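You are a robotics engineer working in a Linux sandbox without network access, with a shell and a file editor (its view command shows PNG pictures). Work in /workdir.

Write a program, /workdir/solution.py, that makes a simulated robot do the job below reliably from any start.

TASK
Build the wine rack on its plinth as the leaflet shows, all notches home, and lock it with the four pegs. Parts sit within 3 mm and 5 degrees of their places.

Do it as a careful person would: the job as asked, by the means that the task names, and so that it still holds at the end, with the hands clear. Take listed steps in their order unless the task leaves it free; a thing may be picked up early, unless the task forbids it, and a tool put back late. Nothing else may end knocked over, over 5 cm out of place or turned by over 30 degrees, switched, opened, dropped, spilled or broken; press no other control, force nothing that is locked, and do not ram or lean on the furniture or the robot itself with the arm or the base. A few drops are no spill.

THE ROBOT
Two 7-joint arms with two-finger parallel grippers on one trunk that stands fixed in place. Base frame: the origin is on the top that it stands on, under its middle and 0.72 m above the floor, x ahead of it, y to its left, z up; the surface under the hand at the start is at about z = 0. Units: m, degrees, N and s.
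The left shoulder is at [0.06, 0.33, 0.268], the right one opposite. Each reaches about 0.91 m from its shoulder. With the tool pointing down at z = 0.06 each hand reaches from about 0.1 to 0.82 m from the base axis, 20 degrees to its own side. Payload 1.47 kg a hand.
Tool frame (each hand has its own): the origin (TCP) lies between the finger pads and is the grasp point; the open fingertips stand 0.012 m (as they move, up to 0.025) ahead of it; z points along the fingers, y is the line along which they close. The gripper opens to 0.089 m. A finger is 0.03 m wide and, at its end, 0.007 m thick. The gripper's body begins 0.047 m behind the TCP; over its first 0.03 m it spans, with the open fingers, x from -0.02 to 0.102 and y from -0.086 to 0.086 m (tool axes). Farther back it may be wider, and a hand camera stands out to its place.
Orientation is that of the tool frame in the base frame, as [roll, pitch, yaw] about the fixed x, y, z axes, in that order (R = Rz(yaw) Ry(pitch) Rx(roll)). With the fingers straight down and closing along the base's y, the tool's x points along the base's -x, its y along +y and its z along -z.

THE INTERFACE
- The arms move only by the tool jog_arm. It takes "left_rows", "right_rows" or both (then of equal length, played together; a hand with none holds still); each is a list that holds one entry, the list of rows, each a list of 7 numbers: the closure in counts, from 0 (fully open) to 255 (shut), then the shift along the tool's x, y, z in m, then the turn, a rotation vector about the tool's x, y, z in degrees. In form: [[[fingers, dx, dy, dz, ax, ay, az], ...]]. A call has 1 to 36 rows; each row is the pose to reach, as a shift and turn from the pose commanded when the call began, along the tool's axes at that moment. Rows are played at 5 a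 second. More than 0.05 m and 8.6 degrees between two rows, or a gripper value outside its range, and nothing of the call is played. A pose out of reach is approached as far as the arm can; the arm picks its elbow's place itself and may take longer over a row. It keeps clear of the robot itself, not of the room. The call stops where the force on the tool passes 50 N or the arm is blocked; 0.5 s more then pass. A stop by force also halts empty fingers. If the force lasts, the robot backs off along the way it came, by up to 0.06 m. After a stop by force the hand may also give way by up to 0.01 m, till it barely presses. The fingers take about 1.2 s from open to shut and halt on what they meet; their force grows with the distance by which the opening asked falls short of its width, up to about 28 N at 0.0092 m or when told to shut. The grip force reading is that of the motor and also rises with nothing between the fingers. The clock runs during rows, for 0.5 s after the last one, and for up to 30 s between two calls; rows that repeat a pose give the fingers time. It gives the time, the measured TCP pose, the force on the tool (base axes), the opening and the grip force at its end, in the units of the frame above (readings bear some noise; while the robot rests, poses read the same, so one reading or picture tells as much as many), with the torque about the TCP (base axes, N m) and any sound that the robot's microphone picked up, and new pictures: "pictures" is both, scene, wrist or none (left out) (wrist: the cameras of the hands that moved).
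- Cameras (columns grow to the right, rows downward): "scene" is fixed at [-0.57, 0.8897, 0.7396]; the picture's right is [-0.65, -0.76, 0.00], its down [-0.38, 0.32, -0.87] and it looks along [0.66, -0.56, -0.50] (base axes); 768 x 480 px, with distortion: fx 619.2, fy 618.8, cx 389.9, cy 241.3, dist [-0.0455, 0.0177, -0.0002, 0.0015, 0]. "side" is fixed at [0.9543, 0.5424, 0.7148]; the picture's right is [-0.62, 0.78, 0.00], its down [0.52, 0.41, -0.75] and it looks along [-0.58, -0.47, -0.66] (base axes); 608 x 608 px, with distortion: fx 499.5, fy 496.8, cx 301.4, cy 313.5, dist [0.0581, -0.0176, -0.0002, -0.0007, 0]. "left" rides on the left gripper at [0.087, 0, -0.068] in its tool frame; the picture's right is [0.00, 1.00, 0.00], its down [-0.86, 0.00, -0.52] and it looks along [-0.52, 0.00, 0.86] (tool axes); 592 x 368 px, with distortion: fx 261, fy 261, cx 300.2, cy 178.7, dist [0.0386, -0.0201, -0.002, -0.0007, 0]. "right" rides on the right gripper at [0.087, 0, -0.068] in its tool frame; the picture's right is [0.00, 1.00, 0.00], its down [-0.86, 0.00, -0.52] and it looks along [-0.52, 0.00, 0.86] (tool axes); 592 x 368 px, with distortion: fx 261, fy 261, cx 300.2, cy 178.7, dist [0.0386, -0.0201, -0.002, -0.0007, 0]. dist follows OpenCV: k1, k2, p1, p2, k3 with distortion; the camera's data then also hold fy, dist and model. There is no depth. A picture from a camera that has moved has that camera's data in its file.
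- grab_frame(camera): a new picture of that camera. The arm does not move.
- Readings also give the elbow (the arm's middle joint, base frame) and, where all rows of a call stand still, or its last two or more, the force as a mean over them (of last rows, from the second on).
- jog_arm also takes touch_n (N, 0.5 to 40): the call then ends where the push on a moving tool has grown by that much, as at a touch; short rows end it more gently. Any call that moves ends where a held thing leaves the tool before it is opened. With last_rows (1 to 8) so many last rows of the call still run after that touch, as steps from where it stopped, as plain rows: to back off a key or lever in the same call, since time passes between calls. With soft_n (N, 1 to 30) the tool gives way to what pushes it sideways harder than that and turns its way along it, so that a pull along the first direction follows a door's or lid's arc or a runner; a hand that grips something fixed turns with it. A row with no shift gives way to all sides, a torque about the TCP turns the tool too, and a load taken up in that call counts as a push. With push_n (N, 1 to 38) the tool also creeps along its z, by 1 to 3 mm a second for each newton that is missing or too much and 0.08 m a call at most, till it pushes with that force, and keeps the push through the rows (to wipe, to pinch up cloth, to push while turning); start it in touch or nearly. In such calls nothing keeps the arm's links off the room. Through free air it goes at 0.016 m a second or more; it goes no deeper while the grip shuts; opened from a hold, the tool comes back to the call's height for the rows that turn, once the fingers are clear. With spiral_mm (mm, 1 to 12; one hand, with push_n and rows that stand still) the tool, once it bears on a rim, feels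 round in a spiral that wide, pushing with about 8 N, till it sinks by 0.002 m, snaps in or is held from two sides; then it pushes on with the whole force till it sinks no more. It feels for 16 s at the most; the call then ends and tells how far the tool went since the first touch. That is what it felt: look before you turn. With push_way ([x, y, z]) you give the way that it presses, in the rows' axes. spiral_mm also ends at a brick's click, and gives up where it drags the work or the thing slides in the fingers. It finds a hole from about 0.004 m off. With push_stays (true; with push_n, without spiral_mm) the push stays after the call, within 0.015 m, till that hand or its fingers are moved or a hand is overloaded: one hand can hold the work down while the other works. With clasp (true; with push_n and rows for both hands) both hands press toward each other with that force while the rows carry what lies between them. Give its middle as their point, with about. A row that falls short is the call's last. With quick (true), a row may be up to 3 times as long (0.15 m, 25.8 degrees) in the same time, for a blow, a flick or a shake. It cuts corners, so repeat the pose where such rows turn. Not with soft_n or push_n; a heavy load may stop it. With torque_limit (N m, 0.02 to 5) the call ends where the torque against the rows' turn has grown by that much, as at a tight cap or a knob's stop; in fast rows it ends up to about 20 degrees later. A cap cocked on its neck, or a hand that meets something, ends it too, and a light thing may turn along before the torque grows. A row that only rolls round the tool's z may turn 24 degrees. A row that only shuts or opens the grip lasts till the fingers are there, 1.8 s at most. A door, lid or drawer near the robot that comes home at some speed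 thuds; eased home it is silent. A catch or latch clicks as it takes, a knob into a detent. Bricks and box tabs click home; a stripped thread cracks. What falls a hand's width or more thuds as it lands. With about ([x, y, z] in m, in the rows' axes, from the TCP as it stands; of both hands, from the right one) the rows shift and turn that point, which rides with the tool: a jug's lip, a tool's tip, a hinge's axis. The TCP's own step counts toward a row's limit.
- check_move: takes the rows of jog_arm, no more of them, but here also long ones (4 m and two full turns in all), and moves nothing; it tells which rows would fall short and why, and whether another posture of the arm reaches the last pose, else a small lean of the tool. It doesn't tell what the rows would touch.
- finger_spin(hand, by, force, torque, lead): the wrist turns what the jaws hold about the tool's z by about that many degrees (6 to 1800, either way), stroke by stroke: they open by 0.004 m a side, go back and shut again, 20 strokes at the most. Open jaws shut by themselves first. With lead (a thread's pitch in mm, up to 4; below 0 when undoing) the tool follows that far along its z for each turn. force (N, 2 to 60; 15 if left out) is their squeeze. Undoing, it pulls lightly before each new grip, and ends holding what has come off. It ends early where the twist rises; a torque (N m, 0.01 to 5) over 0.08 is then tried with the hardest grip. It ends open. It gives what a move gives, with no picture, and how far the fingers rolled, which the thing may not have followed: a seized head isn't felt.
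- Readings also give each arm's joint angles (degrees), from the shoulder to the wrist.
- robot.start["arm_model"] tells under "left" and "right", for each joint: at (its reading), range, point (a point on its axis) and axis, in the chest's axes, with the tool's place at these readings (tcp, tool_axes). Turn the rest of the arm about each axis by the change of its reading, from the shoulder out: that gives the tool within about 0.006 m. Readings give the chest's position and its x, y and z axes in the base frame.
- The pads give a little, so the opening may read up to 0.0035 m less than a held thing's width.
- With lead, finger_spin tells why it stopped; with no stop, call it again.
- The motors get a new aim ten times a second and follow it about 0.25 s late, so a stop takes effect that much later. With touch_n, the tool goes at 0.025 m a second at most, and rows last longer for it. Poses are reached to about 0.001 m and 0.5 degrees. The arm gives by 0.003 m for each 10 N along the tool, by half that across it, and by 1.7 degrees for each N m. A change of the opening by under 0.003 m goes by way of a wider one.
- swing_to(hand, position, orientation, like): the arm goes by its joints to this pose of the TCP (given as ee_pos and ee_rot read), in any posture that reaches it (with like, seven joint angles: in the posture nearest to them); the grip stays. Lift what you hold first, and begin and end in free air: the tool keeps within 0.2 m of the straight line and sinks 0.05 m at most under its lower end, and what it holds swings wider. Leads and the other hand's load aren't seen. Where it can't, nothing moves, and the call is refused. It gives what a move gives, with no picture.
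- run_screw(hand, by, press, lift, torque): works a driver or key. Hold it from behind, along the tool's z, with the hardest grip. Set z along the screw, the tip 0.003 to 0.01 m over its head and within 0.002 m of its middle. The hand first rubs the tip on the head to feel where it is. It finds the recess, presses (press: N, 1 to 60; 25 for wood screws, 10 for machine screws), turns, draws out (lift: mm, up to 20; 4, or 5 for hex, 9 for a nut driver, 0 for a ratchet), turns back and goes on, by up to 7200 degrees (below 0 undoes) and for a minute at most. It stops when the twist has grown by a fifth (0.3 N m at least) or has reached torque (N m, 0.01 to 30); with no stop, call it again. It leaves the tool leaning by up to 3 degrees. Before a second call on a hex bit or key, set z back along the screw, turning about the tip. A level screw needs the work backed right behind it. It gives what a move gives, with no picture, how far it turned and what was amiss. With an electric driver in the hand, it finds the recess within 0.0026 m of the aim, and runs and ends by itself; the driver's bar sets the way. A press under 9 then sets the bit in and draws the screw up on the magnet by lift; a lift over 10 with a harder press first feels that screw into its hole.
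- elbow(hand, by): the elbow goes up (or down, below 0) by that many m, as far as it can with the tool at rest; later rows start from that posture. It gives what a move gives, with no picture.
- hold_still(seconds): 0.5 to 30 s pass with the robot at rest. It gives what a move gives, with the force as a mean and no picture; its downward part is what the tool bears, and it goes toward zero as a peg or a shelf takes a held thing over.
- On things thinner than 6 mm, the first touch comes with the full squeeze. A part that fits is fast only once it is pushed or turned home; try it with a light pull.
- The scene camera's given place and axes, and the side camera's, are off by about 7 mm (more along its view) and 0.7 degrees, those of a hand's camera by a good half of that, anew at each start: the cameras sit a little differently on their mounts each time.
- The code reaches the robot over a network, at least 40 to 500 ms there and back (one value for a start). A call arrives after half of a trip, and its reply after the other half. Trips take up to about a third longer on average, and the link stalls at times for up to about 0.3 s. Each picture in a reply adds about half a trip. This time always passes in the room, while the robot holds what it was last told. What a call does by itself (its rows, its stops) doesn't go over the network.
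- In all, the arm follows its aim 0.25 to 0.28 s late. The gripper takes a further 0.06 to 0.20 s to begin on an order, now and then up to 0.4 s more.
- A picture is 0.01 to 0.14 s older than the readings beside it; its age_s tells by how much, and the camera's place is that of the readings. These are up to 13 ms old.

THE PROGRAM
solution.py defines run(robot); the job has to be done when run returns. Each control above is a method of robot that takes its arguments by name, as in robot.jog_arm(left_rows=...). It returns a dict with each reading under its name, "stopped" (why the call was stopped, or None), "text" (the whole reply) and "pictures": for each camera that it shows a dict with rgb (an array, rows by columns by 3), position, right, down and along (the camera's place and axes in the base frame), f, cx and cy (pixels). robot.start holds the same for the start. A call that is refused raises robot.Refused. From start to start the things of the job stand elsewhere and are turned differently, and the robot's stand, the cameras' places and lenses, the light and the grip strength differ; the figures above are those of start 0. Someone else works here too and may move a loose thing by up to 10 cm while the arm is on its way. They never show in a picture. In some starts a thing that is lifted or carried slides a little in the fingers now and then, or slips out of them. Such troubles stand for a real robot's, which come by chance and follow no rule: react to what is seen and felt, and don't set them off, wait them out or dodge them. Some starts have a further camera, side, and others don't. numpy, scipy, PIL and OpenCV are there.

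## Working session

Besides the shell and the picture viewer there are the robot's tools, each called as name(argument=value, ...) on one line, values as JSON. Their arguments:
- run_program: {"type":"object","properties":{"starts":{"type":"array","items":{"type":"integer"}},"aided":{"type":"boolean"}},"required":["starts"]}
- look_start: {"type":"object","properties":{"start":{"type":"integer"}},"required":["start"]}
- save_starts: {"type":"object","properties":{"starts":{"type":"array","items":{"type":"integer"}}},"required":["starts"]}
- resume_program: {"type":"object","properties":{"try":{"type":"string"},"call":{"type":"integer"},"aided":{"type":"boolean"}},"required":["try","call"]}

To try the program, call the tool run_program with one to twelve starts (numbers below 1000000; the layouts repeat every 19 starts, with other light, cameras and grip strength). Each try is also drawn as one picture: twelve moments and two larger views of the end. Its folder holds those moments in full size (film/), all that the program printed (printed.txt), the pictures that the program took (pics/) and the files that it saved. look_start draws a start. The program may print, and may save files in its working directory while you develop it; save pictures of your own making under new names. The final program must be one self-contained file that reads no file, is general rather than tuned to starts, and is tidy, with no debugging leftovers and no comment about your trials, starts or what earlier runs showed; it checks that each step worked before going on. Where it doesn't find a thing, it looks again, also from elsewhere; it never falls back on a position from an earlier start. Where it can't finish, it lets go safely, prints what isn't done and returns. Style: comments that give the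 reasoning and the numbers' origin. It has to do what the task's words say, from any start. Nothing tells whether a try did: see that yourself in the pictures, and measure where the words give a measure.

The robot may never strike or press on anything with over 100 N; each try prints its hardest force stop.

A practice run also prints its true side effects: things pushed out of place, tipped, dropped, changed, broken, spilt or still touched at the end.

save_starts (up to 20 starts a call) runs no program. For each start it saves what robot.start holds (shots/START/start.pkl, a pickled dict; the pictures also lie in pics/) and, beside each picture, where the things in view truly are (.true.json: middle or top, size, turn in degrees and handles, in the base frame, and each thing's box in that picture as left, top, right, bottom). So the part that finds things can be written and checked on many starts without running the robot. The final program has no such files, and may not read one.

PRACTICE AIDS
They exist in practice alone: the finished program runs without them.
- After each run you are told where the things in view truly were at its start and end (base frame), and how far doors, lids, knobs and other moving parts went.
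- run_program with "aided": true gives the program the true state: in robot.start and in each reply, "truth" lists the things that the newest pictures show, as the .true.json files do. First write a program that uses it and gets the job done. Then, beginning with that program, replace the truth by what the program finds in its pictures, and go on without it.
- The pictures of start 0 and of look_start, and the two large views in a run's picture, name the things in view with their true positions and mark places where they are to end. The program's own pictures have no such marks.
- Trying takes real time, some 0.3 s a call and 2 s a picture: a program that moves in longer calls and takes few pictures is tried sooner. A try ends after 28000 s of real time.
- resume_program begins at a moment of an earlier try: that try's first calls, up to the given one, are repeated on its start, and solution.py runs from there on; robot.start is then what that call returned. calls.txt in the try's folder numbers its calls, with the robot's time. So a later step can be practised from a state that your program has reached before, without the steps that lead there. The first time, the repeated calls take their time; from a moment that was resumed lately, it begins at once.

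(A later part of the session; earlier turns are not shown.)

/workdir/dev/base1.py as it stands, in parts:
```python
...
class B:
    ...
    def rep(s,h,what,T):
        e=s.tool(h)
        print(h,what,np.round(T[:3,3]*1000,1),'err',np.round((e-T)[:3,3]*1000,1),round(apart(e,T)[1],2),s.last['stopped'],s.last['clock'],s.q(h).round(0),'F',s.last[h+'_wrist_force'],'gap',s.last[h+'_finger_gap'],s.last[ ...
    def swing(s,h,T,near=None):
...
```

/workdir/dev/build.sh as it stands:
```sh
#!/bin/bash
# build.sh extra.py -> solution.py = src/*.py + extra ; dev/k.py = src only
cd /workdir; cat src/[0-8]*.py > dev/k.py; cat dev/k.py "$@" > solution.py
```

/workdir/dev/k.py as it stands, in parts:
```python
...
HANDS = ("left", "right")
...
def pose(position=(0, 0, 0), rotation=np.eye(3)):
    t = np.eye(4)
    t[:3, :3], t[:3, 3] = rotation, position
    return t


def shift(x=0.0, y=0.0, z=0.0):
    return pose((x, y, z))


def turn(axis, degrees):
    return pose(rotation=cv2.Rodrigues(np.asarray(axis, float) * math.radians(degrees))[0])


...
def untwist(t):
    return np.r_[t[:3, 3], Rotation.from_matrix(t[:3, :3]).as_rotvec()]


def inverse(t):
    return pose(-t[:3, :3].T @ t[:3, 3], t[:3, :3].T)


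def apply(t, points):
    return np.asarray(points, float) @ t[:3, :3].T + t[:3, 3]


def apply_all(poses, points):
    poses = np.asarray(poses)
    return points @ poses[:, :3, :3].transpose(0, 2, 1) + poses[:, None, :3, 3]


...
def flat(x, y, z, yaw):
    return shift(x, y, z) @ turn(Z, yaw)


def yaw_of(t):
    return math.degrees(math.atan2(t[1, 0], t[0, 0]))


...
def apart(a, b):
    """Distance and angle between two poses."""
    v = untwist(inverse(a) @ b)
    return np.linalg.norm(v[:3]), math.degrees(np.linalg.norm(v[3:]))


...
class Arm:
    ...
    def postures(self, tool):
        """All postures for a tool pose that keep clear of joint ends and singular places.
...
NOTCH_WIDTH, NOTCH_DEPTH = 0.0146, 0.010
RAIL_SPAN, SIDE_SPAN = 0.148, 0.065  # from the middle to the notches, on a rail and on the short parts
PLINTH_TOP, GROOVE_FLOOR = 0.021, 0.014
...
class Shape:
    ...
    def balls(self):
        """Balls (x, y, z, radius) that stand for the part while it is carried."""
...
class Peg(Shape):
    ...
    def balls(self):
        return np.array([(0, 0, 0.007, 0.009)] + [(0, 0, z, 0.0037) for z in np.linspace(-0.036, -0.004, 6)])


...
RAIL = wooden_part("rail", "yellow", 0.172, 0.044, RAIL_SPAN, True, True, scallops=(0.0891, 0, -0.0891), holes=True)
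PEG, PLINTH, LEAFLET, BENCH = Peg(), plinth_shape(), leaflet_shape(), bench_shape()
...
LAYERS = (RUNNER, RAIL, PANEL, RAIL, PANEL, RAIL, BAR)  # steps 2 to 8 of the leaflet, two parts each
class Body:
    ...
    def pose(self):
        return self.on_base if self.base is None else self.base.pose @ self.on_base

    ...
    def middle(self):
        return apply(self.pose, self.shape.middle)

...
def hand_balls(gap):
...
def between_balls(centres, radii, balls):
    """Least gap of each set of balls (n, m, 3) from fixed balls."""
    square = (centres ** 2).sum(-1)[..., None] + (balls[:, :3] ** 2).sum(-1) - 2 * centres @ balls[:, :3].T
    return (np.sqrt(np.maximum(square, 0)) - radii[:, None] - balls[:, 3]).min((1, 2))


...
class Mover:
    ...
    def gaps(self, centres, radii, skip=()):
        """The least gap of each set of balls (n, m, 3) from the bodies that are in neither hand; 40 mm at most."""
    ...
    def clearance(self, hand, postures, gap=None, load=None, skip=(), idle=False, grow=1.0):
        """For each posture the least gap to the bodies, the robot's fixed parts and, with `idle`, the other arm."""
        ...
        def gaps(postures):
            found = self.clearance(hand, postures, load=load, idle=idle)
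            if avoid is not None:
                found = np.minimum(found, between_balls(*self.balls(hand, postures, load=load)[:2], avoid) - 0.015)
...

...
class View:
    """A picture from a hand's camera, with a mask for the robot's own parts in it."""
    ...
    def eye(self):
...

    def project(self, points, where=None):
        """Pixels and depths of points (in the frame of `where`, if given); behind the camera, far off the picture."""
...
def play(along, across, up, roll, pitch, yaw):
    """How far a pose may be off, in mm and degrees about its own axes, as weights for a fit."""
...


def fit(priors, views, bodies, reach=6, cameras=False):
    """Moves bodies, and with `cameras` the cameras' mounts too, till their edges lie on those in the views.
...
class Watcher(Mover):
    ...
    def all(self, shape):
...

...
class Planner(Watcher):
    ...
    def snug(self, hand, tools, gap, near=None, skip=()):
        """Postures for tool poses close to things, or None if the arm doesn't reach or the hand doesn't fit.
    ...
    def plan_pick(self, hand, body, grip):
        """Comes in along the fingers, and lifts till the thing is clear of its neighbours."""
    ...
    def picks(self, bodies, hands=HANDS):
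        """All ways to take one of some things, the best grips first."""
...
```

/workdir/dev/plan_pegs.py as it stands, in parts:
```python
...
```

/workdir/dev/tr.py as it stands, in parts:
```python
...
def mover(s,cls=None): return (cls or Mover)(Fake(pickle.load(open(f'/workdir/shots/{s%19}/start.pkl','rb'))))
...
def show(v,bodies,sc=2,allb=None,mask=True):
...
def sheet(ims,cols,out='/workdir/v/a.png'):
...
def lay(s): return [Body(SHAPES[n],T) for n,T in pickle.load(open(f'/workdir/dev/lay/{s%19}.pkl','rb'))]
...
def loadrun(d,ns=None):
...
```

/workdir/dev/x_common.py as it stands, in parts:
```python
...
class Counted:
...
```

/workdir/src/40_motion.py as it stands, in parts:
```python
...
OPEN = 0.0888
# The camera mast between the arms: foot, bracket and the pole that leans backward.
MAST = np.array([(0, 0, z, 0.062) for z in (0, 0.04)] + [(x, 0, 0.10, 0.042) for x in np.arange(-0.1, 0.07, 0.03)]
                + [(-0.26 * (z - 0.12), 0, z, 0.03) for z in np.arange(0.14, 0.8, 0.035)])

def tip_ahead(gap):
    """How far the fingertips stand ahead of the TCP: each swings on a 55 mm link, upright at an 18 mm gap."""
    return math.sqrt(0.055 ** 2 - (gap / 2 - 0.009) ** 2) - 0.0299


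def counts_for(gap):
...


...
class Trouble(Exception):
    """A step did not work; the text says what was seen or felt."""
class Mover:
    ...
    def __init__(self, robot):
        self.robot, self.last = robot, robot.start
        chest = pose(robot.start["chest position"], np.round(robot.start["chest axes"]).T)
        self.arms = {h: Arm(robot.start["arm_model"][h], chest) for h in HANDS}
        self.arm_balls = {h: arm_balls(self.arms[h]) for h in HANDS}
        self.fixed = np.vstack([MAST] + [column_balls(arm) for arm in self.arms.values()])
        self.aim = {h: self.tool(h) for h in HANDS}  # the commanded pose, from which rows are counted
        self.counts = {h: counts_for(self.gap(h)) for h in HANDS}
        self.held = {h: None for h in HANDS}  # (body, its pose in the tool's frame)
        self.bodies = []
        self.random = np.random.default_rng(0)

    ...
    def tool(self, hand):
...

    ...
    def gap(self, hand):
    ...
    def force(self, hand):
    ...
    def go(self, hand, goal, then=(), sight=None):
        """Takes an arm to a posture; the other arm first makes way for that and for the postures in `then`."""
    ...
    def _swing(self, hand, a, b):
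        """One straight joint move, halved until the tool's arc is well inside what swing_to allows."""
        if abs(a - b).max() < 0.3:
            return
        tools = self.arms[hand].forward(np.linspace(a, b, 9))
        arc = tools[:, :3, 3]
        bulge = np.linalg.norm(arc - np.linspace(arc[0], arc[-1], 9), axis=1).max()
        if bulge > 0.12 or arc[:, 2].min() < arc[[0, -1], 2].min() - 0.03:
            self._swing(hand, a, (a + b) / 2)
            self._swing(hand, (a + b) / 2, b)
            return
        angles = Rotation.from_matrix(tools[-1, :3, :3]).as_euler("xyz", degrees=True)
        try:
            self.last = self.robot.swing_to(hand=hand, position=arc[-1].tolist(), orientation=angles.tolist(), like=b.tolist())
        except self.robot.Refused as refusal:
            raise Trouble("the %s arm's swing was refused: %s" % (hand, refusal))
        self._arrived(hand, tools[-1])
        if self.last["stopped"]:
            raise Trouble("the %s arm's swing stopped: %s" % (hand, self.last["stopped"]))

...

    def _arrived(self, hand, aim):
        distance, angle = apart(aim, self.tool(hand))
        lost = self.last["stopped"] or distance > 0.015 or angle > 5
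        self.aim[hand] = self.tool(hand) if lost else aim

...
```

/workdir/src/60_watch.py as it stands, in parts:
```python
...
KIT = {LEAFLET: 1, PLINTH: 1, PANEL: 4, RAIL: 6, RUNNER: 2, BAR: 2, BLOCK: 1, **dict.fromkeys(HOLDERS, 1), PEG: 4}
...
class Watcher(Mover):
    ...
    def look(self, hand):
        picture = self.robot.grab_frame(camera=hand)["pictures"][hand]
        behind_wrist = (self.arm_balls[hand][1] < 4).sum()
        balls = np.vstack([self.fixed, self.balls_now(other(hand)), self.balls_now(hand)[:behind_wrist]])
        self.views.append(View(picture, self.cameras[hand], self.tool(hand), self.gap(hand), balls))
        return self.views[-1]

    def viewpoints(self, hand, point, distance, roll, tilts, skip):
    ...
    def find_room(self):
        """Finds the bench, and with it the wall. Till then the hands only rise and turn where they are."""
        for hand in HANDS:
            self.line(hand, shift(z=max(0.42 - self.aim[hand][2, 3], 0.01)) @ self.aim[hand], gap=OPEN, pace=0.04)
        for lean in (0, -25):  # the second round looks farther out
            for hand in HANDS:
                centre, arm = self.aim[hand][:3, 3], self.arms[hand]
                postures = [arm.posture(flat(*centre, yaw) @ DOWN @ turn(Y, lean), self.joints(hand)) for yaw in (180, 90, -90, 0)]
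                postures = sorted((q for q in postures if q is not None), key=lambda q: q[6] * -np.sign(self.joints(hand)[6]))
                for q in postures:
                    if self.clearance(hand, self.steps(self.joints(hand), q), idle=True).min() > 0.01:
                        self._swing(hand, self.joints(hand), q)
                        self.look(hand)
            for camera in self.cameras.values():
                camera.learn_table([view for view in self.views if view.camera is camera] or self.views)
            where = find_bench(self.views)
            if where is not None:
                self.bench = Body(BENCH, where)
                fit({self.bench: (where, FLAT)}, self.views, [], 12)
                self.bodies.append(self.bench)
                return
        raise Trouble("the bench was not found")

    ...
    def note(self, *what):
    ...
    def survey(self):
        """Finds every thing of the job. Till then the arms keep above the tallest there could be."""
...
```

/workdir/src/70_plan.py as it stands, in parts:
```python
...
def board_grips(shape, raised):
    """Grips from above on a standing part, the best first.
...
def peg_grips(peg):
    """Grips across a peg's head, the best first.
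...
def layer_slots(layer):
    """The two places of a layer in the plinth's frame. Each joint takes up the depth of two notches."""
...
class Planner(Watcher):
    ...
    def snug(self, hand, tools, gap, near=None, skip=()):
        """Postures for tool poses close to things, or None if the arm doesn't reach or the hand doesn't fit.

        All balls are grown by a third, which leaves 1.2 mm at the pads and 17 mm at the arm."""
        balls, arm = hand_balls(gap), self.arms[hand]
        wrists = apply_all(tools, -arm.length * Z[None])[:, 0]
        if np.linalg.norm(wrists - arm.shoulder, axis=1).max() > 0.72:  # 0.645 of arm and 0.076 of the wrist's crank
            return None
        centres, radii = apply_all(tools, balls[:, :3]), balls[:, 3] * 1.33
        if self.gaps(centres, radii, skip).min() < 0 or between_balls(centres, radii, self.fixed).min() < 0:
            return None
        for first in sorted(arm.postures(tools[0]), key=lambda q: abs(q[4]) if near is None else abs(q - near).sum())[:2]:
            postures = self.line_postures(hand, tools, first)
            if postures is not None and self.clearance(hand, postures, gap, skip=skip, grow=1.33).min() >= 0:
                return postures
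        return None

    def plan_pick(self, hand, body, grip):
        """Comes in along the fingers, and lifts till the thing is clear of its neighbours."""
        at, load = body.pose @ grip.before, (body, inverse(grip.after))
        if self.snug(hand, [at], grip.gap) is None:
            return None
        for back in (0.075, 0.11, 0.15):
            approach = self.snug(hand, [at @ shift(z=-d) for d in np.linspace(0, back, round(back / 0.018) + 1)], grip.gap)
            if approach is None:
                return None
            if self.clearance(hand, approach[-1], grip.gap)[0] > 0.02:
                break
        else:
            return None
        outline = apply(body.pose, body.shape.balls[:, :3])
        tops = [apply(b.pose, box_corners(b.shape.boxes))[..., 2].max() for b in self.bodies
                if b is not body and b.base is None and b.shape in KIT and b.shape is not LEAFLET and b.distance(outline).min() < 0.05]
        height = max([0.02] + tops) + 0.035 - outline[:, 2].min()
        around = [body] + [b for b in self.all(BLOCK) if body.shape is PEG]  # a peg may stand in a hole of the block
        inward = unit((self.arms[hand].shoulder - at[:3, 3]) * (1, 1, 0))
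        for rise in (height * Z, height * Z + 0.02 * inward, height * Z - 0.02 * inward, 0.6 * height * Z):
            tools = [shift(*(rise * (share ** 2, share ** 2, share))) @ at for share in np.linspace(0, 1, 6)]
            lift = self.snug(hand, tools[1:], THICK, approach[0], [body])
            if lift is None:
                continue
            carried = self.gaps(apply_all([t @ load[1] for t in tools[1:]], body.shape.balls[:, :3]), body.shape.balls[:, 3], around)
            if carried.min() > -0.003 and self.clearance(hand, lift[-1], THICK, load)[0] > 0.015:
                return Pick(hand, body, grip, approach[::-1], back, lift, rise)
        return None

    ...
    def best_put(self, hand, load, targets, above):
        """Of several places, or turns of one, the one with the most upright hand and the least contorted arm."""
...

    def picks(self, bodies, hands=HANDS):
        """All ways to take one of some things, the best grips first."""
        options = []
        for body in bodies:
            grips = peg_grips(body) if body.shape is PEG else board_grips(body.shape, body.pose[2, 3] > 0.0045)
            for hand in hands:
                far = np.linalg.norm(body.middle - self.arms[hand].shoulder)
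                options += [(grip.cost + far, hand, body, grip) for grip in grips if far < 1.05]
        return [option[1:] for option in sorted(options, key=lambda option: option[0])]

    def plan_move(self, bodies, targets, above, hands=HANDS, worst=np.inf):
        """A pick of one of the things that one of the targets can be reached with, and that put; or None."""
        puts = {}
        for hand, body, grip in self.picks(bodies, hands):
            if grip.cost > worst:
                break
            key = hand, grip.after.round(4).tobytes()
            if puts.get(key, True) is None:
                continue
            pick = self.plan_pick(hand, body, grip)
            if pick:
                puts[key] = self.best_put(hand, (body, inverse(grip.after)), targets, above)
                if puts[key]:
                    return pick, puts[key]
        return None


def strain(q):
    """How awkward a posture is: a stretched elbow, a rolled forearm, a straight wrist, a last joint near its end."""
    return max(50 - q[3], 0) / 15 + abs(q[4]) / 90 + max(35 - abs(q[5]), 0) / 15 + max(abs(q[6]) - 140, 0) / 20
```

View /workdir/v/a.png

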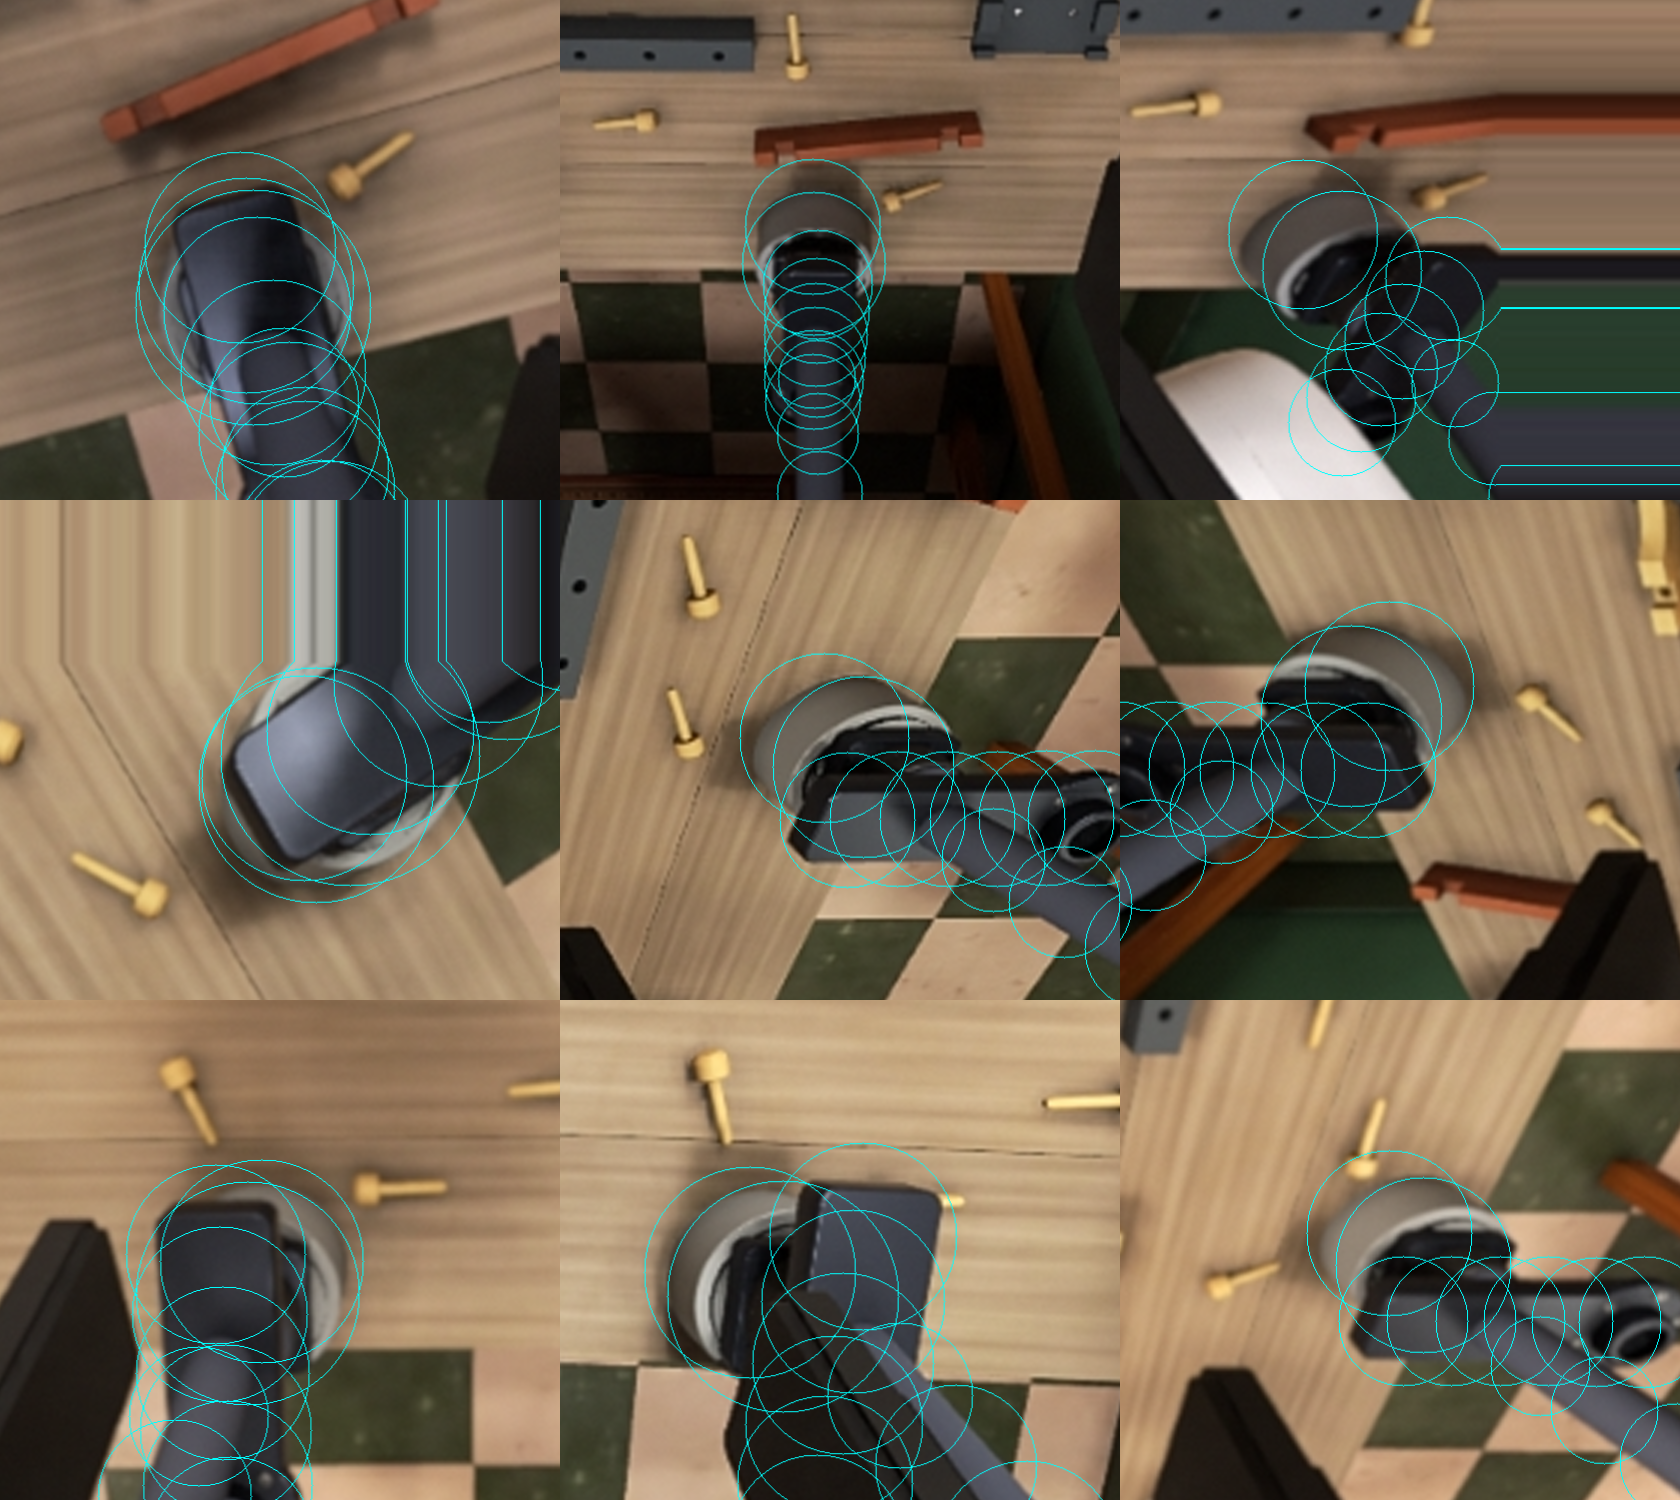

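```bash
cd /workdir; cat > dev/why.py <<'E'
import sys,time,collections; sys.path.insert(0,'dev')
from tr import *
def why(w,b,n=6):
    c=collections.Counter(); near=[]
    for h,bb,g in w.picks([b]):
        at=b.pose@g.before; balls=hand_balls(g.gap); ce,r=apply_all([at],balls[:,:3]),balls[:,3]*1.33
        a=w.gaps(ce,r).min(); f=between_balls(ce,r,w.fixed).min()
        if a<0: c['hand-body']+=1; continue
        if f<0: c['hand-fixed']+=1; continue
        qs=w.arms[h].postures(at)
        if not len(qs): c['ik']+=1; continue
        cl=w.clearance(h,qs,g.gap,grow=1.33)
        if cl.max()<0: c['arm']+=1; near.append((cl.max(),h,g.cost,qs[cl.argmax()].round(),at[:3,2].round(2),'arm')); continue
        ap=w.snug(h,[at@shift(z=-d) for d in np.linspace(0,.075,5)],g.gap)
        if ap is None: c['approach']+=1; near.append((cl.max(),h,g.cost,qs[cl.argmax()].round(),at[:3,2].round(2),'appr')); continue
        hv=w.clearance(h,ap[-1],g.gap)[0]
        if w.plan_pick(h,b,g): c['ok']+=1
        else: c['hover' if hv<0.02 else 'lift']+=1; near.append((hv,h,g.cost,qs[cl.argmax()].round(),at[:3,2].round(2),'hover/lift'))
    print(b,dict(c))
    for x in sorted(near,key=lambda x:-x[0])[:n]: print('    %.3f'%x[0],*x[1:])
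if __name__=='__main__':
  for s,p in ((3,(.053,-.082)),(15,(.110,-.018)),(17,(.049,-.082))):
    w=mover(s,Planner); w.bodies=[x for x in lay(s) if x.shape not in LAYERS]
    why(w,min(w.all(PEG),key=lambda b:np.linalg.norm(b.middle[:2]-p)))
E
python dev/why.py
```

```text
peg at (0.053, -0.082, 0.008) {'hand-fixed': 2754, 'hand-body': 268, 'ik': 1, 'arm': 1}
    -0.010 left 14.747790361641922 [  83.   41.    0.   96.   14.   89. -158.] [-0.32  0.68 -0.66] arm
peg at (0.110, -0.018, 0.007) {'hand-fixed': 2604, 'lift': 72, 'ik': 7, 'approach': 9, 'hand-body': 332}
    0.040 left 16.682957605322066 [  70.   31.    0.  116.   19.   80. -157.] [-0.53  0.53 -0.66] hover/lift
    0.040 right 17.712764250259667 [  58.    6.    0.  158.   81.   48. -157.] [-0.58  0.46 -0.67] hover/lift
    0.040 left 17.712764250259667 [  67.   59.    0.   85. -159.  -81.   16.] [-0.58  0.46 -0.67] hover/lift
    0.040 right 17.77243705354042 [  56.   14.    0.  145.   57.   57. -157.] [-0.72  0.19 -0.67] hover/lift
    0.040 left 17.77243705354042 [  61.   23.    0.  129.   35.   69. -159.] [-0.72  0.19 -0.67] hover/lift
    0.040 right 19.69551397661734 [  56.   13.    0.  146.   56.   57. -156.] [-0.72  0.19 -0.67] hover/lift
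peg at (0.049, -0.082, 0.008) {'hand-fixed': 2732, 'hand-body': 276, 'ik': 8, 'lift': 6, 'arm': 2}
    0.040 left 15.75930449280509 [  80.   39.    0.  101.   19.   85. -164.] [-0.43  0.6  -0.67] hover/lift
    0.040 left 17.682381415882013 [  80.   39.    0.  101.   19.   86. -164.] [-0.43  0.6  -0.67] hover/lift
    0.040 left 17.75930449280509 [  80.   39.    0.  101.   19.   85. -164.] [-0.43  0.6  -0.67] hover/lift
    0.022 left 25.780767034689987 [  82.   40.    0.   98.   16.   88. -157.] [-0.37  0.65 -0.66] hover/lift
    0.021 left 18.69696425528374 [  82.   40.    0.   98.   16.   88. -157.] [-0.37  0.65 -0.66] hover/lift
    0.021 left 20.231939622568614 [  82.   40.    0.   98.   16.   88. -157.] [-0.37  0.65 -0.66] hover/lift
```

```bash
cd /workdir; rm -f v/a.png; cat > dev/mast.py <<'E'
import sys; sys.path.insert(0,'dev')
from tr import *
ims=[]
def wire(im,v,sc):
    def poly(P,col,closed=True): cv2.polylines(im,[((v.project(np.array(P))[0]+.5)*sc*16-8).astype(np.int32)],closed,col,1,cv2.LINE_AA,4)
    for r,z in ((0.056,0),(0.056,0.045),(0.04,0.075)): poly([(r*np.cos(a),r*np.sin(a),z) for a in np.arange(0,6.28,.2)],(255,255,0))
    for z in (0.085,0.12): poly([(0.06,0.028,z),(0.06,-0.028,z),(-0.12,-0.028,z),(-0.12,0.028,z)],(0,255,255) if z>0.1 else (255,0,255))
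for s in (3,15,17,0,4):
    d=glob.glob(f'runs/00[89]_start{s}')[0]; V=loadrun(d); p=np.array((0.03,0,0.05))
    def inn(v): 
        q=v.project(np.array([(0.06,0,0),(0.06,0,.12)]))[0]; return (q>20).all() and (q<(570,330)).all()
    ok=[v for v in V if inn(v)]; ok.sort(key=lambda v:np.linalg.norm(v.eye-p))
    for v in ok[:3]:
        v.rgb=(255*(v.rgb/255)**0.6).astype(np.uint8)
        im=show(v,[],4,mask=False); wire(im,v,4)
        c=v.project(np.array([p]))[0][0]*4
        ims.append(cv2.getRectSubPix(im,(420,420),tuple(map(float,c))))
sheet(ims[:12],4)
E
python dev/mast.py
```

```text
(no output)
```

View /workdir/v/a.png

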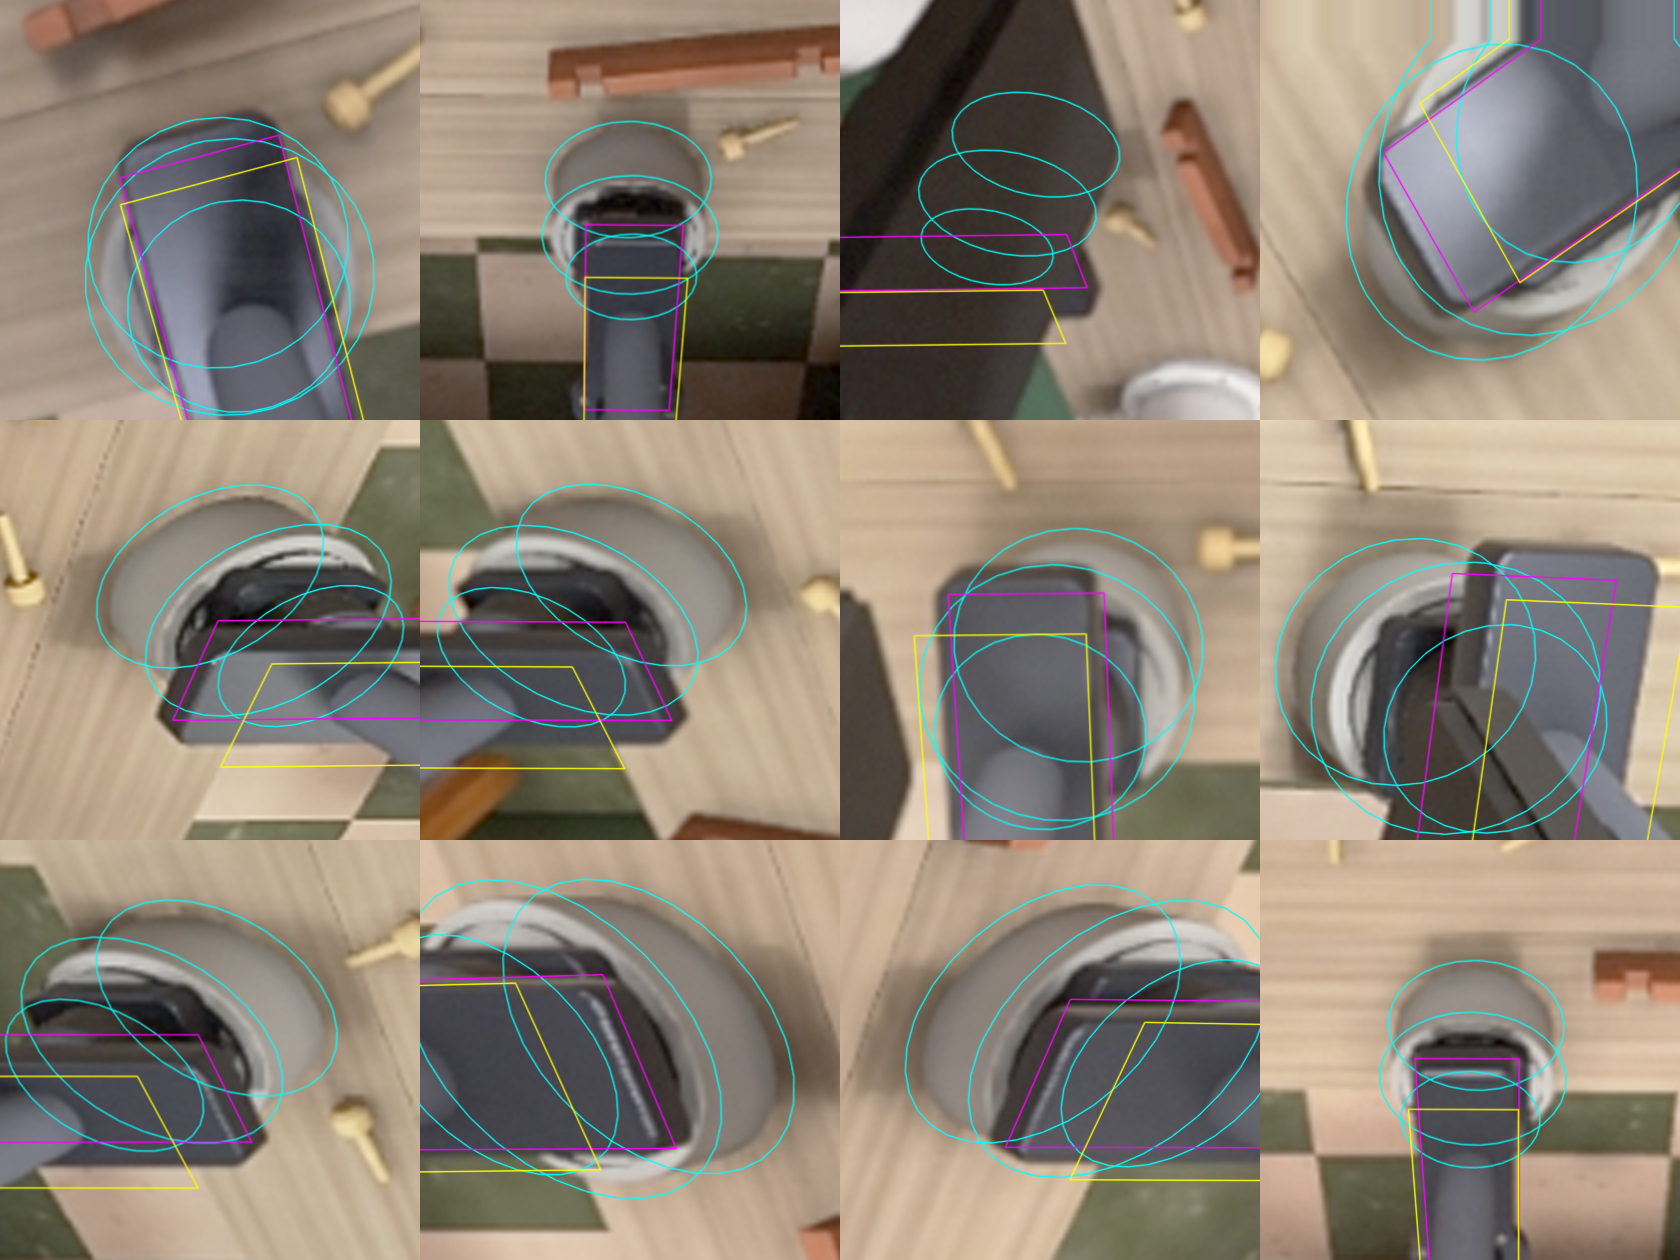

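```bash
cd /workdir; python - <<'E'
s=open('src/40_motion.py').read()
i=s.index('MAST = np'); j=s.index('\n\n\ndef tip_ahead')
s=s[:i]+'''MAST = np.array([(0, 0, z, r) for z, r in ((0.008, 0.052), (0.034, 0.051), (0.06, 0.04))]
                + [(x, y, 0.09, 0.016) for x in np.arange(-0.009, 0.06, 0.016) for y in (-0.017, 0, 0.017)]
                + [(x, 0, 0.095, 0.04) for x in (-0.1, -0.07, -0.04)]
                + [(-0.26 * (z - 0.12), 0, z, 0.03) for z in np.arange(0.12, 0.8, 0.035)])'''+s[j:]
open('src/40_motion.py','w').write(s)
s=open('src/70_plan.py').read()
s=s.replace("height * Z - 0.02 * inward, 0.6 * height * Z):","height * Z - 0.02 * inward, 0.6 * height * Z,\n                     0.01 * Z - back * at[:3, 2]):")
s=s.replace("shift(*(rise * (share ** 2, share ** 2, share))) @ at","shift(*(rise * share)) @ at")
s=s.replace("1.33","1.27").replace("All balls are grown by a third, which leaves 1.2 mm at the pads and 17 mm at the arm.","All balls are grown by about a quarter, which leaves 1 mm at the pads and 14 mm at the arm.")
open('src/70_plan.py','w').write(s)
E
sed -i 's/1\.33/1.27/g' dev/why.py; dev/build.sh; python dev/why.py;  python dev/plan_pegs.py 3 15 17 6 11 16
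```

```text
peg at (0.053, -0.082, 0.008) {'hand-fixed': 2326, 'approach': 20, 'ok': 206, 'ik': 171, 'arm': 51, 'hand-body': 248, 'hover': 2}
    0.018 left 12.74152035160158 [  86.   31.    0.  109.   11.   75. -157.] [-0.22  0.55 -0.8 ] hover/lift
    0.018 left 14.276495718886455 [  86.   31.    0.  109.   11.   75. -157.] [-0.22  0.55 -0.8 ] hover/lift
    0.004 right 3.7949870892821966 [  93.  -16.    0.  174.  145.   16. -159.] [-0.19  0.55 -0.81] appr
    0.004 right 5.794987089282197 [  93.  -16.    0.  174.  145.   16. -159.] [-0.19  0.55 -0.81] appr
    0.004 right 11.762962479328882 [  82.  -15.    0.  175.   99.   28. -145.] [-0.4   0.43 -0.81] appr
    0.003 left 18.61376085782622 [  77.   58.    0.   78. -158.  -77.    3.] [-0.46  0.41 -0.79] appr
peg at (0.110, -0.018, 0.007) {'hand-fixed': 2332, 'ok': 318, 'ik': 29, 'approach': 31, 'arm': 4, 'hand-body': 310}
    0.005 right 13.718809350124783 [  72.   -4.    0.  169.  136.   36. -166.] [-0.2   0.72 -0.67] appr
    0.005 left 19.69551397661734 [  69.   -2.    0.  167.  127.   38. -164.] [-0.26 -0.7  -0.67] appr
    0.004 left 15.715948758592837 [  73.   63.    0.   77. -168.  -87.    1.] [-0.41  0.62 -0.66] appr
    0.004 right 15.718809350124783 [  72.   -4.    0.  169.  136.   36. -166.] [-0.2   0.72 -0.67] appr
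    0.004 right 21.783111320917712 [  68.   -3.    0.  168.  124.   39. -154.] [-0.27  0.7  -0.66] appr
    0.004 left 21.607738166954256 [  68.   61.    0.   82. -162.  -84.    5.] [-0.53  0.52 -0.66] appr
peg at (0.049, -0.082, 0.008) {'hand-fixed': 2310, 'ik': 190, 'ok': 170, 'arm': 60, 'approach': 22, 'hand-body': 272}
    0.005 right 13.692329717691166 [  92.  -16.    0.  175.  133.   18. -153.] [-0.24  0.54 -0.81] appr
    0.004 right 11.769252794614244 [  91.  -16.    0.  175.  134.   18. -154.] [-0.24  0.54 -0.81] appr
    0.003 right 20.55961167073456 [  79.  -15.    0.  175.  100.   29. -125.] [-0.4   0.47 -0.79] appr
    0.003 left 26.292688914274677 [  71.   64.    0.   75. -150.  -84.    8.] [-0.65  0.39 -0.65] appr
    0.002 right 13.769252794614246 [  91.  -16.    0.  175.  134.   18. -154.] [-0.24  0.54 -0.81] appr
    0.002 right 15.692329717691166 [  92.  -16.    0.  175.  133.   18. -153.] [-0.24  0.54 -0.81] appr
3 1s 
15 2s 
17 3s (165 -315) r11/r11/r11
6 4s (741 424) l11/l11/l11  (870 252) l4/l4/--  (864 139) l12/l12/--
11 7s (858 327) l4/l4/l24  (715 122) l18/l18/--
16 10s (667 56) l0/l0/--  (697 278) l15/l15/l23  (851 38) l4/l4/--
```

```bash
cd /workdir; python - <<'E'
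s=open('src/40_motion.py').read()
s=s.replace('''        self.aim = {h: self.tool(h) for h in HANDS}  # the commanded pose, from which rows are counted
''','')
s=s.replace('''        self._arrived(hand, tools[-1])
''','')
i=s.index('    def _arrived')
s=s[:i]+'''    def step(self, hand, change=np.eye(4), gap=None, pace=0.03, rest=0, **options):
        """Moves the tool straight by a change of pose in its own axes, `pace` metres to a row.

        Returns why the call stopped, or None."""
        if gap is not None:
            self.counts[hand] = counts_for(gap)
        v = untwist(change)
        v[3:] = np.degrees(v[3:])
        count = min(36 - rest, max(1, math.ceil(max(np.linalg.norm(v[:3]) / pace, np.linalg.norm(v[3:]) / 6))))
        rows = [[self.counts[hand], *(v * min(i, count) / count).tolist()] for i in range(1, count + rest + 1)]
        self.last = self.robot.jog_arm(**{hand + "_rows": [rows]}, **options)
        return self.last["stopped"]

    def line(self, hand, target, **options):
        """The same, to a pose. Counting from the measured pose takes out the arm's own lasting error."""
        return self.step(hand, inverse(self.tool(hand)) @ target, **options)

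    def slide(self, hand, way, **options):
        """The same, by a shift in the base's axes."""
        return self.line(hand, shift(*way) @ self.tool(hand), **options)
'''
open('src/40_motion.py','w').write(s)
s=open('src/60_watch.py').read()
s=s.replace('''self.line(hand, shift(z=max(0.42 - self.aim[hand][2, 3], 0.01)) @ self.aim[hand], gap=OPEN, pace=0.04)''','''self.slide(hand, max(0.42 - self.tool(hand)[2, 3], 0.01) * Z, gap=OPEN, pace=0.04)''')
s=s.replace('self.aim[hand][:3, 3]','self.tool(hand)[:3, 3]')
s=s.replace('''        self.views.append(View(picture, self.cameras[hand], self.tool(hand), self.gap(hand), balls))
        return self.views[-1]
''','''        view = View(picture, self.cameras[hand], self.tool(hand), self.gap(hand), balls)
        self.views.append(view)
        for holder, load in self.held.items():
            if load:
                load[0].pose = (view.tool if holder == hand else self.tool(holder)) @ load[1]
        return view

    def visible(self):
        return [body for body in self.bodies if body.shape in KIT]
''')
open('src/60_watch.py','w').write(s)
s=open('src/70_plan.py').read()
i=s.index('    def picks(self'); j=s.index('def strain')
s=s[:i]+'''    def picks(self, bodies, hands=HANDS):
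        """All ways to take one of some things, the best grips first."""
        options = []
        for body in bodies:
            grips = peg_grips(body) if body.shape is PEG else board_grips(body.shape, body.pose[2, 3] > 0.0045)
            options += [(hand, body, grip) for hand in hands for grip in grips]
        return sorted(options, key=lambda option: option[2].cost)

    def plan_move(self, bodies, targets, above, hands=HANDS, worst=np.inf):
        """The easiest pick of one of the things with which one of the targets can be reached, and that put; or None."""
        puts, best = {}, None
        for hand, body, grip in self.picks(bodies, hands):
            if grip.cost > worst:
                break
            key = hand, grip.after.round(4).tobytes()
            pick = puts.get(key, True) and self.plan_pick(hand, body, grip)
            if pick and key not in puts:
                puts[key] = self.best_put(hand, (body, inverse(grip.after)), targets, above)
            if pick and puts[key]:
                cost = grip.cost + strain(pick.approach[-1]) + strain(puts[key].postures[0])
                if best is None or cost < best[0]:
                    best, worst = (cost, pick, puts[key]), min(worst, cost - 0.5)
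        return best and best[1:]


'''+s[j:]
s=s.replace('''a stretched elbow, a rolled forearm, a straight wrist, a last joint near its end."""
    return max(50 - q[3], 0) / 15 +''','''elbow stretched or folded, forearm rolled, wrist straight, last joint near its end."""
    return max(45 - q[3], q[3] - 150, 0) / 10 +''')
open('src/70_plan.py','w').write(s)
E
cat > src/80_work.py <<'E'


# ---------------------------------------------------------------- taking and putting

GIVE = 0.0003  # m by which the arm gives for each newton
RESTING = play(10, 10, 0.7, 0.5, 0.3, 4)  # a part whose height and lean are known, seen once more
IN_PADS = play(4, 0.7, 3, 1.2, 4, 0.7)  # the pads fix a part across its thickness, but it may slide between them
SEATED = play(0.5, 0.5, 0.5, 0.7, 0.2, 0.3)  # what the play in the notches allows
SHIFTED = play(4, 4, 0.7, 0.15, 0.15, 1.5)  # the plinth, which is loose


class Worker(Planner):
    """Takes things and puts them down or into the rack, checking each step."""

    def refit(self, body, views, weights, reach=6, home=None):
        """Fits a body to fresh views; if they don't bear it out, it is left as it was."""
        before = body.pose
        share, count = fit({body: (before if home is None else home, weights)}, views, self.visible(), reach)[body]
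        self.note("  refit", body.shape.name, share, count, inverse(before) @ body.pose)
        if share < 0.42 or count < 15:
            body.pose = before
        return body.pose is not before and share >= 0.42 and count >= 15

    def take(self, pick):
        hand, body, grip = pick[:3]
        self.note("take", hand, body, grip.cost, grip.before, grip.gap)
        self.step(hand, gap=grip.gap)
        self.go(hand, pick.approach[0], then=[*pick.approach, *pick.lift])
        weights = play(5, 5, 5, 5, 5, 1) if body.shape is PEG else RESTING
        views = [self.look(hand)]
        if not self.refit(body, views, weights, 9):
            raise Trouble("the %s is not where it was" % body)
        at = body.pose @ grip.before
        self.line(hand, at @ shift(z=-0.045), pace=0.02)
        views.append(self.look(hand))
        self.refit(body, views, weights)
        at = body.pose @ grip.before
        stopped = self.line(hand, at, pace=0.005, touch_n=5)
        self.note("  down", stopped, inverse(at) @ self.tool(hand), self.force(hand))
        if apart(at, self.tool(hand))[0] > 0.003:
            self.line(hand, at @ shift(z=-pick.back))
            raise Trouble("the fingers met something on the way to the %s" % body)
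        self.step(hand, gap=0, rest=2)
        self.note("  shut", self.gap(hand), self.last[hand + "_grip_force"], inverse(at) @ self.tool(hand), self.force(hand))
        self.held[hand] = body, inverse(grip.after) if body.shape is not PEG else inverse(self.tool(hand)) @ body.pose
        stopped = self.slide(hand, pick.rise, pace=0.015)
        self.note("  lift", stopped, self.gap(hand), self.force(hand))
        self.check_load(hand, self.look(hand))

    def check_load(self, hand, view):
        """Measures how the thing sits in the hand."""
        body = self.held[hand][0]
        if self.gap(hand) < 0.004:
            raise Trouble("the %s hand is empty" % hand)
        if not self.refit(body, [view], play(2, 2, 2, 4, 4, 1) if body.shape is PEG else IN_PADS, 9):
            raise Trouble("the %s is not seen in the hand" % body.shape.name)
        self.held[hand] = body, inverse(view.tool) @ body.pose

    def seat(self, layer, slot, views):
        """Where a part has to go: into the plinth's groove, or into the notches of the two parts under it."""
        plinth = self.all(PLINTH)[0]
        if not self.refit(plinth, views, SHIFTED, home=flat(*plinth.pose[:2, 3], 0, yaw_of(plinth.pose))):
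            raise Trouble("the rack is not where it was")
        target = plinth.pose @ slot
        if layer == 0:
            return target
        joints = []
        for part in self.built[layer - 1]:
            self.refit(part, views, SEATED, 4, plinth.pose @ part.slot)
            span = RAIL_SPAN if part.shape is RAIL else SIDE_SPAN
            notches = apply(part.pose, [(s * span, 0, part.shape.high[2] - 2 * NOTCH_DEPTH) for s in (-1, 1)])
            joints.append(min(notches, key=lambda notch: np.linalg.norm(notch - target[:3, 3])))
        along = (joints[1] - joints[0]) * np.sign((joints[1] - joints[0]) @ target[:3, 0])
        return flat(*np.mean(joints, 0)[:2], target[2, 3], math.degrees(math.atan2(along[1], along[0])))

    def fit_in(self, hand, layer, put):
        body, plinth = self.held[hand][0], self.all(PLINTH)[0]
        slot, entry = inverse(plinth.pose) @ put.target, 2 * NOTCH_DEPTH if layer else PLINTH_TOP - GROOVE_FLOOR
        self.go(hand, put.postures[0], then=put.postures)
        views = []
        for _ in range(4):
            view = self.look(hand)
            self.check_load(hand, view)
            target = self.seat(layer, slot, [view])
            ready = shift(z=entry + 0.004) @ target
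            self.note("  off", inverse(ready) @ body.pose)
            ends = np.array([(s * body.shape.high[0], 0, 0) for s in (-1, 1)])
            if np.linalg.norm((apply(ready, ends) - apply(body.pose, ends)) * (1, 1, 0.3), axis=1).max() < 0.0005:
                break
            self.step(hand, inverse(view.tool) @ ready @ inverse(self.held[hand][1]), pace=0.01, rest=1)
        start = self.tool(hand)
        stopped = self.slide(hand, -(entry + 0.008) * Z, pace=0.002, touch_n=10)
        self.note("  in", stopped, inverse(target) @ self.tool(hand) @ self.held[hand][1], self.force(hand), np.array(self.last[hand + "_ft_torque"]), self.last["text"][:200].replace("\n", " "))
        self.step(hand, rest=2)
        self.note("  rest", inverse(target) @ self.tool(hand) @ self.held[hand][1], self.force(hand))
        self.slide(hand, GIVE * max(self.force(hand)[2] - 1, 0) * Z)
        self.note("  eased", inverse(target) @ self.tool(hand) @ self.held[hand][1], self.force(hand))
        self.step(hand, gap=put.gap, rest=2)
        self.held[hand] = None
        body.base, body.slot = plinth, slot
        body.pose = target
        self.built[layer].append(body)
        self.step(hand, shift(z=-0.06), pace=0.015)
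        view = self.look(hand)
        self.refit(body, [view], play(2, 2, 3, 2, 3, 1))
        self.note("  placed", inverse(slot) @ body.on_base)
        body.pose = target

    def build(self):
        self.built = [[] for _ in LAYERS]
        plinth = self.all(PLINTH)[0]
        for layer, shape in enumerate(LAYERS):
            while len(self.built[layer]) < 2:
                slots = [s for s in layer_slots(layer) if all(apart(s, b.slot)[0] > 0.01 for b in self.built[layer])]
                targets = [plinth.pose @ slot @ turn(Z, yaw) for slot in slots for yaw in (0, 180)]
                plan = self.plan_move([b for b in self.all(shape) if b.base is None], targets, 0.05)
                if plan is None:
                    raise Trouble("no way to bring a %s to its place" % shape.name)
                self.take(plan[0])
                self.fit_in(plan[0].hand, layer, plan[1])
E
cat > dev/x_build.py <<'E'
def run(robot):
    w=Worker(Counted(robot)); t=time.process_time()
    try:
        w.survey(); w.build()
    except Trouble as e: print('TROUBLE',e)
    print(len(w.views),w.last['clock'],round(time.process_time()-t))
E
dev/build.sh dev/x_common.py dev/x_build.py; python dev/plan_all.py 0
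```

```text
0 33s rR2 rL2 rR2 rL2 PR1 PR1 rR2 rR2 PR1 PR1 rR2 rR2 tR1 tR1 pL0 pL0 pR0 pR0
```

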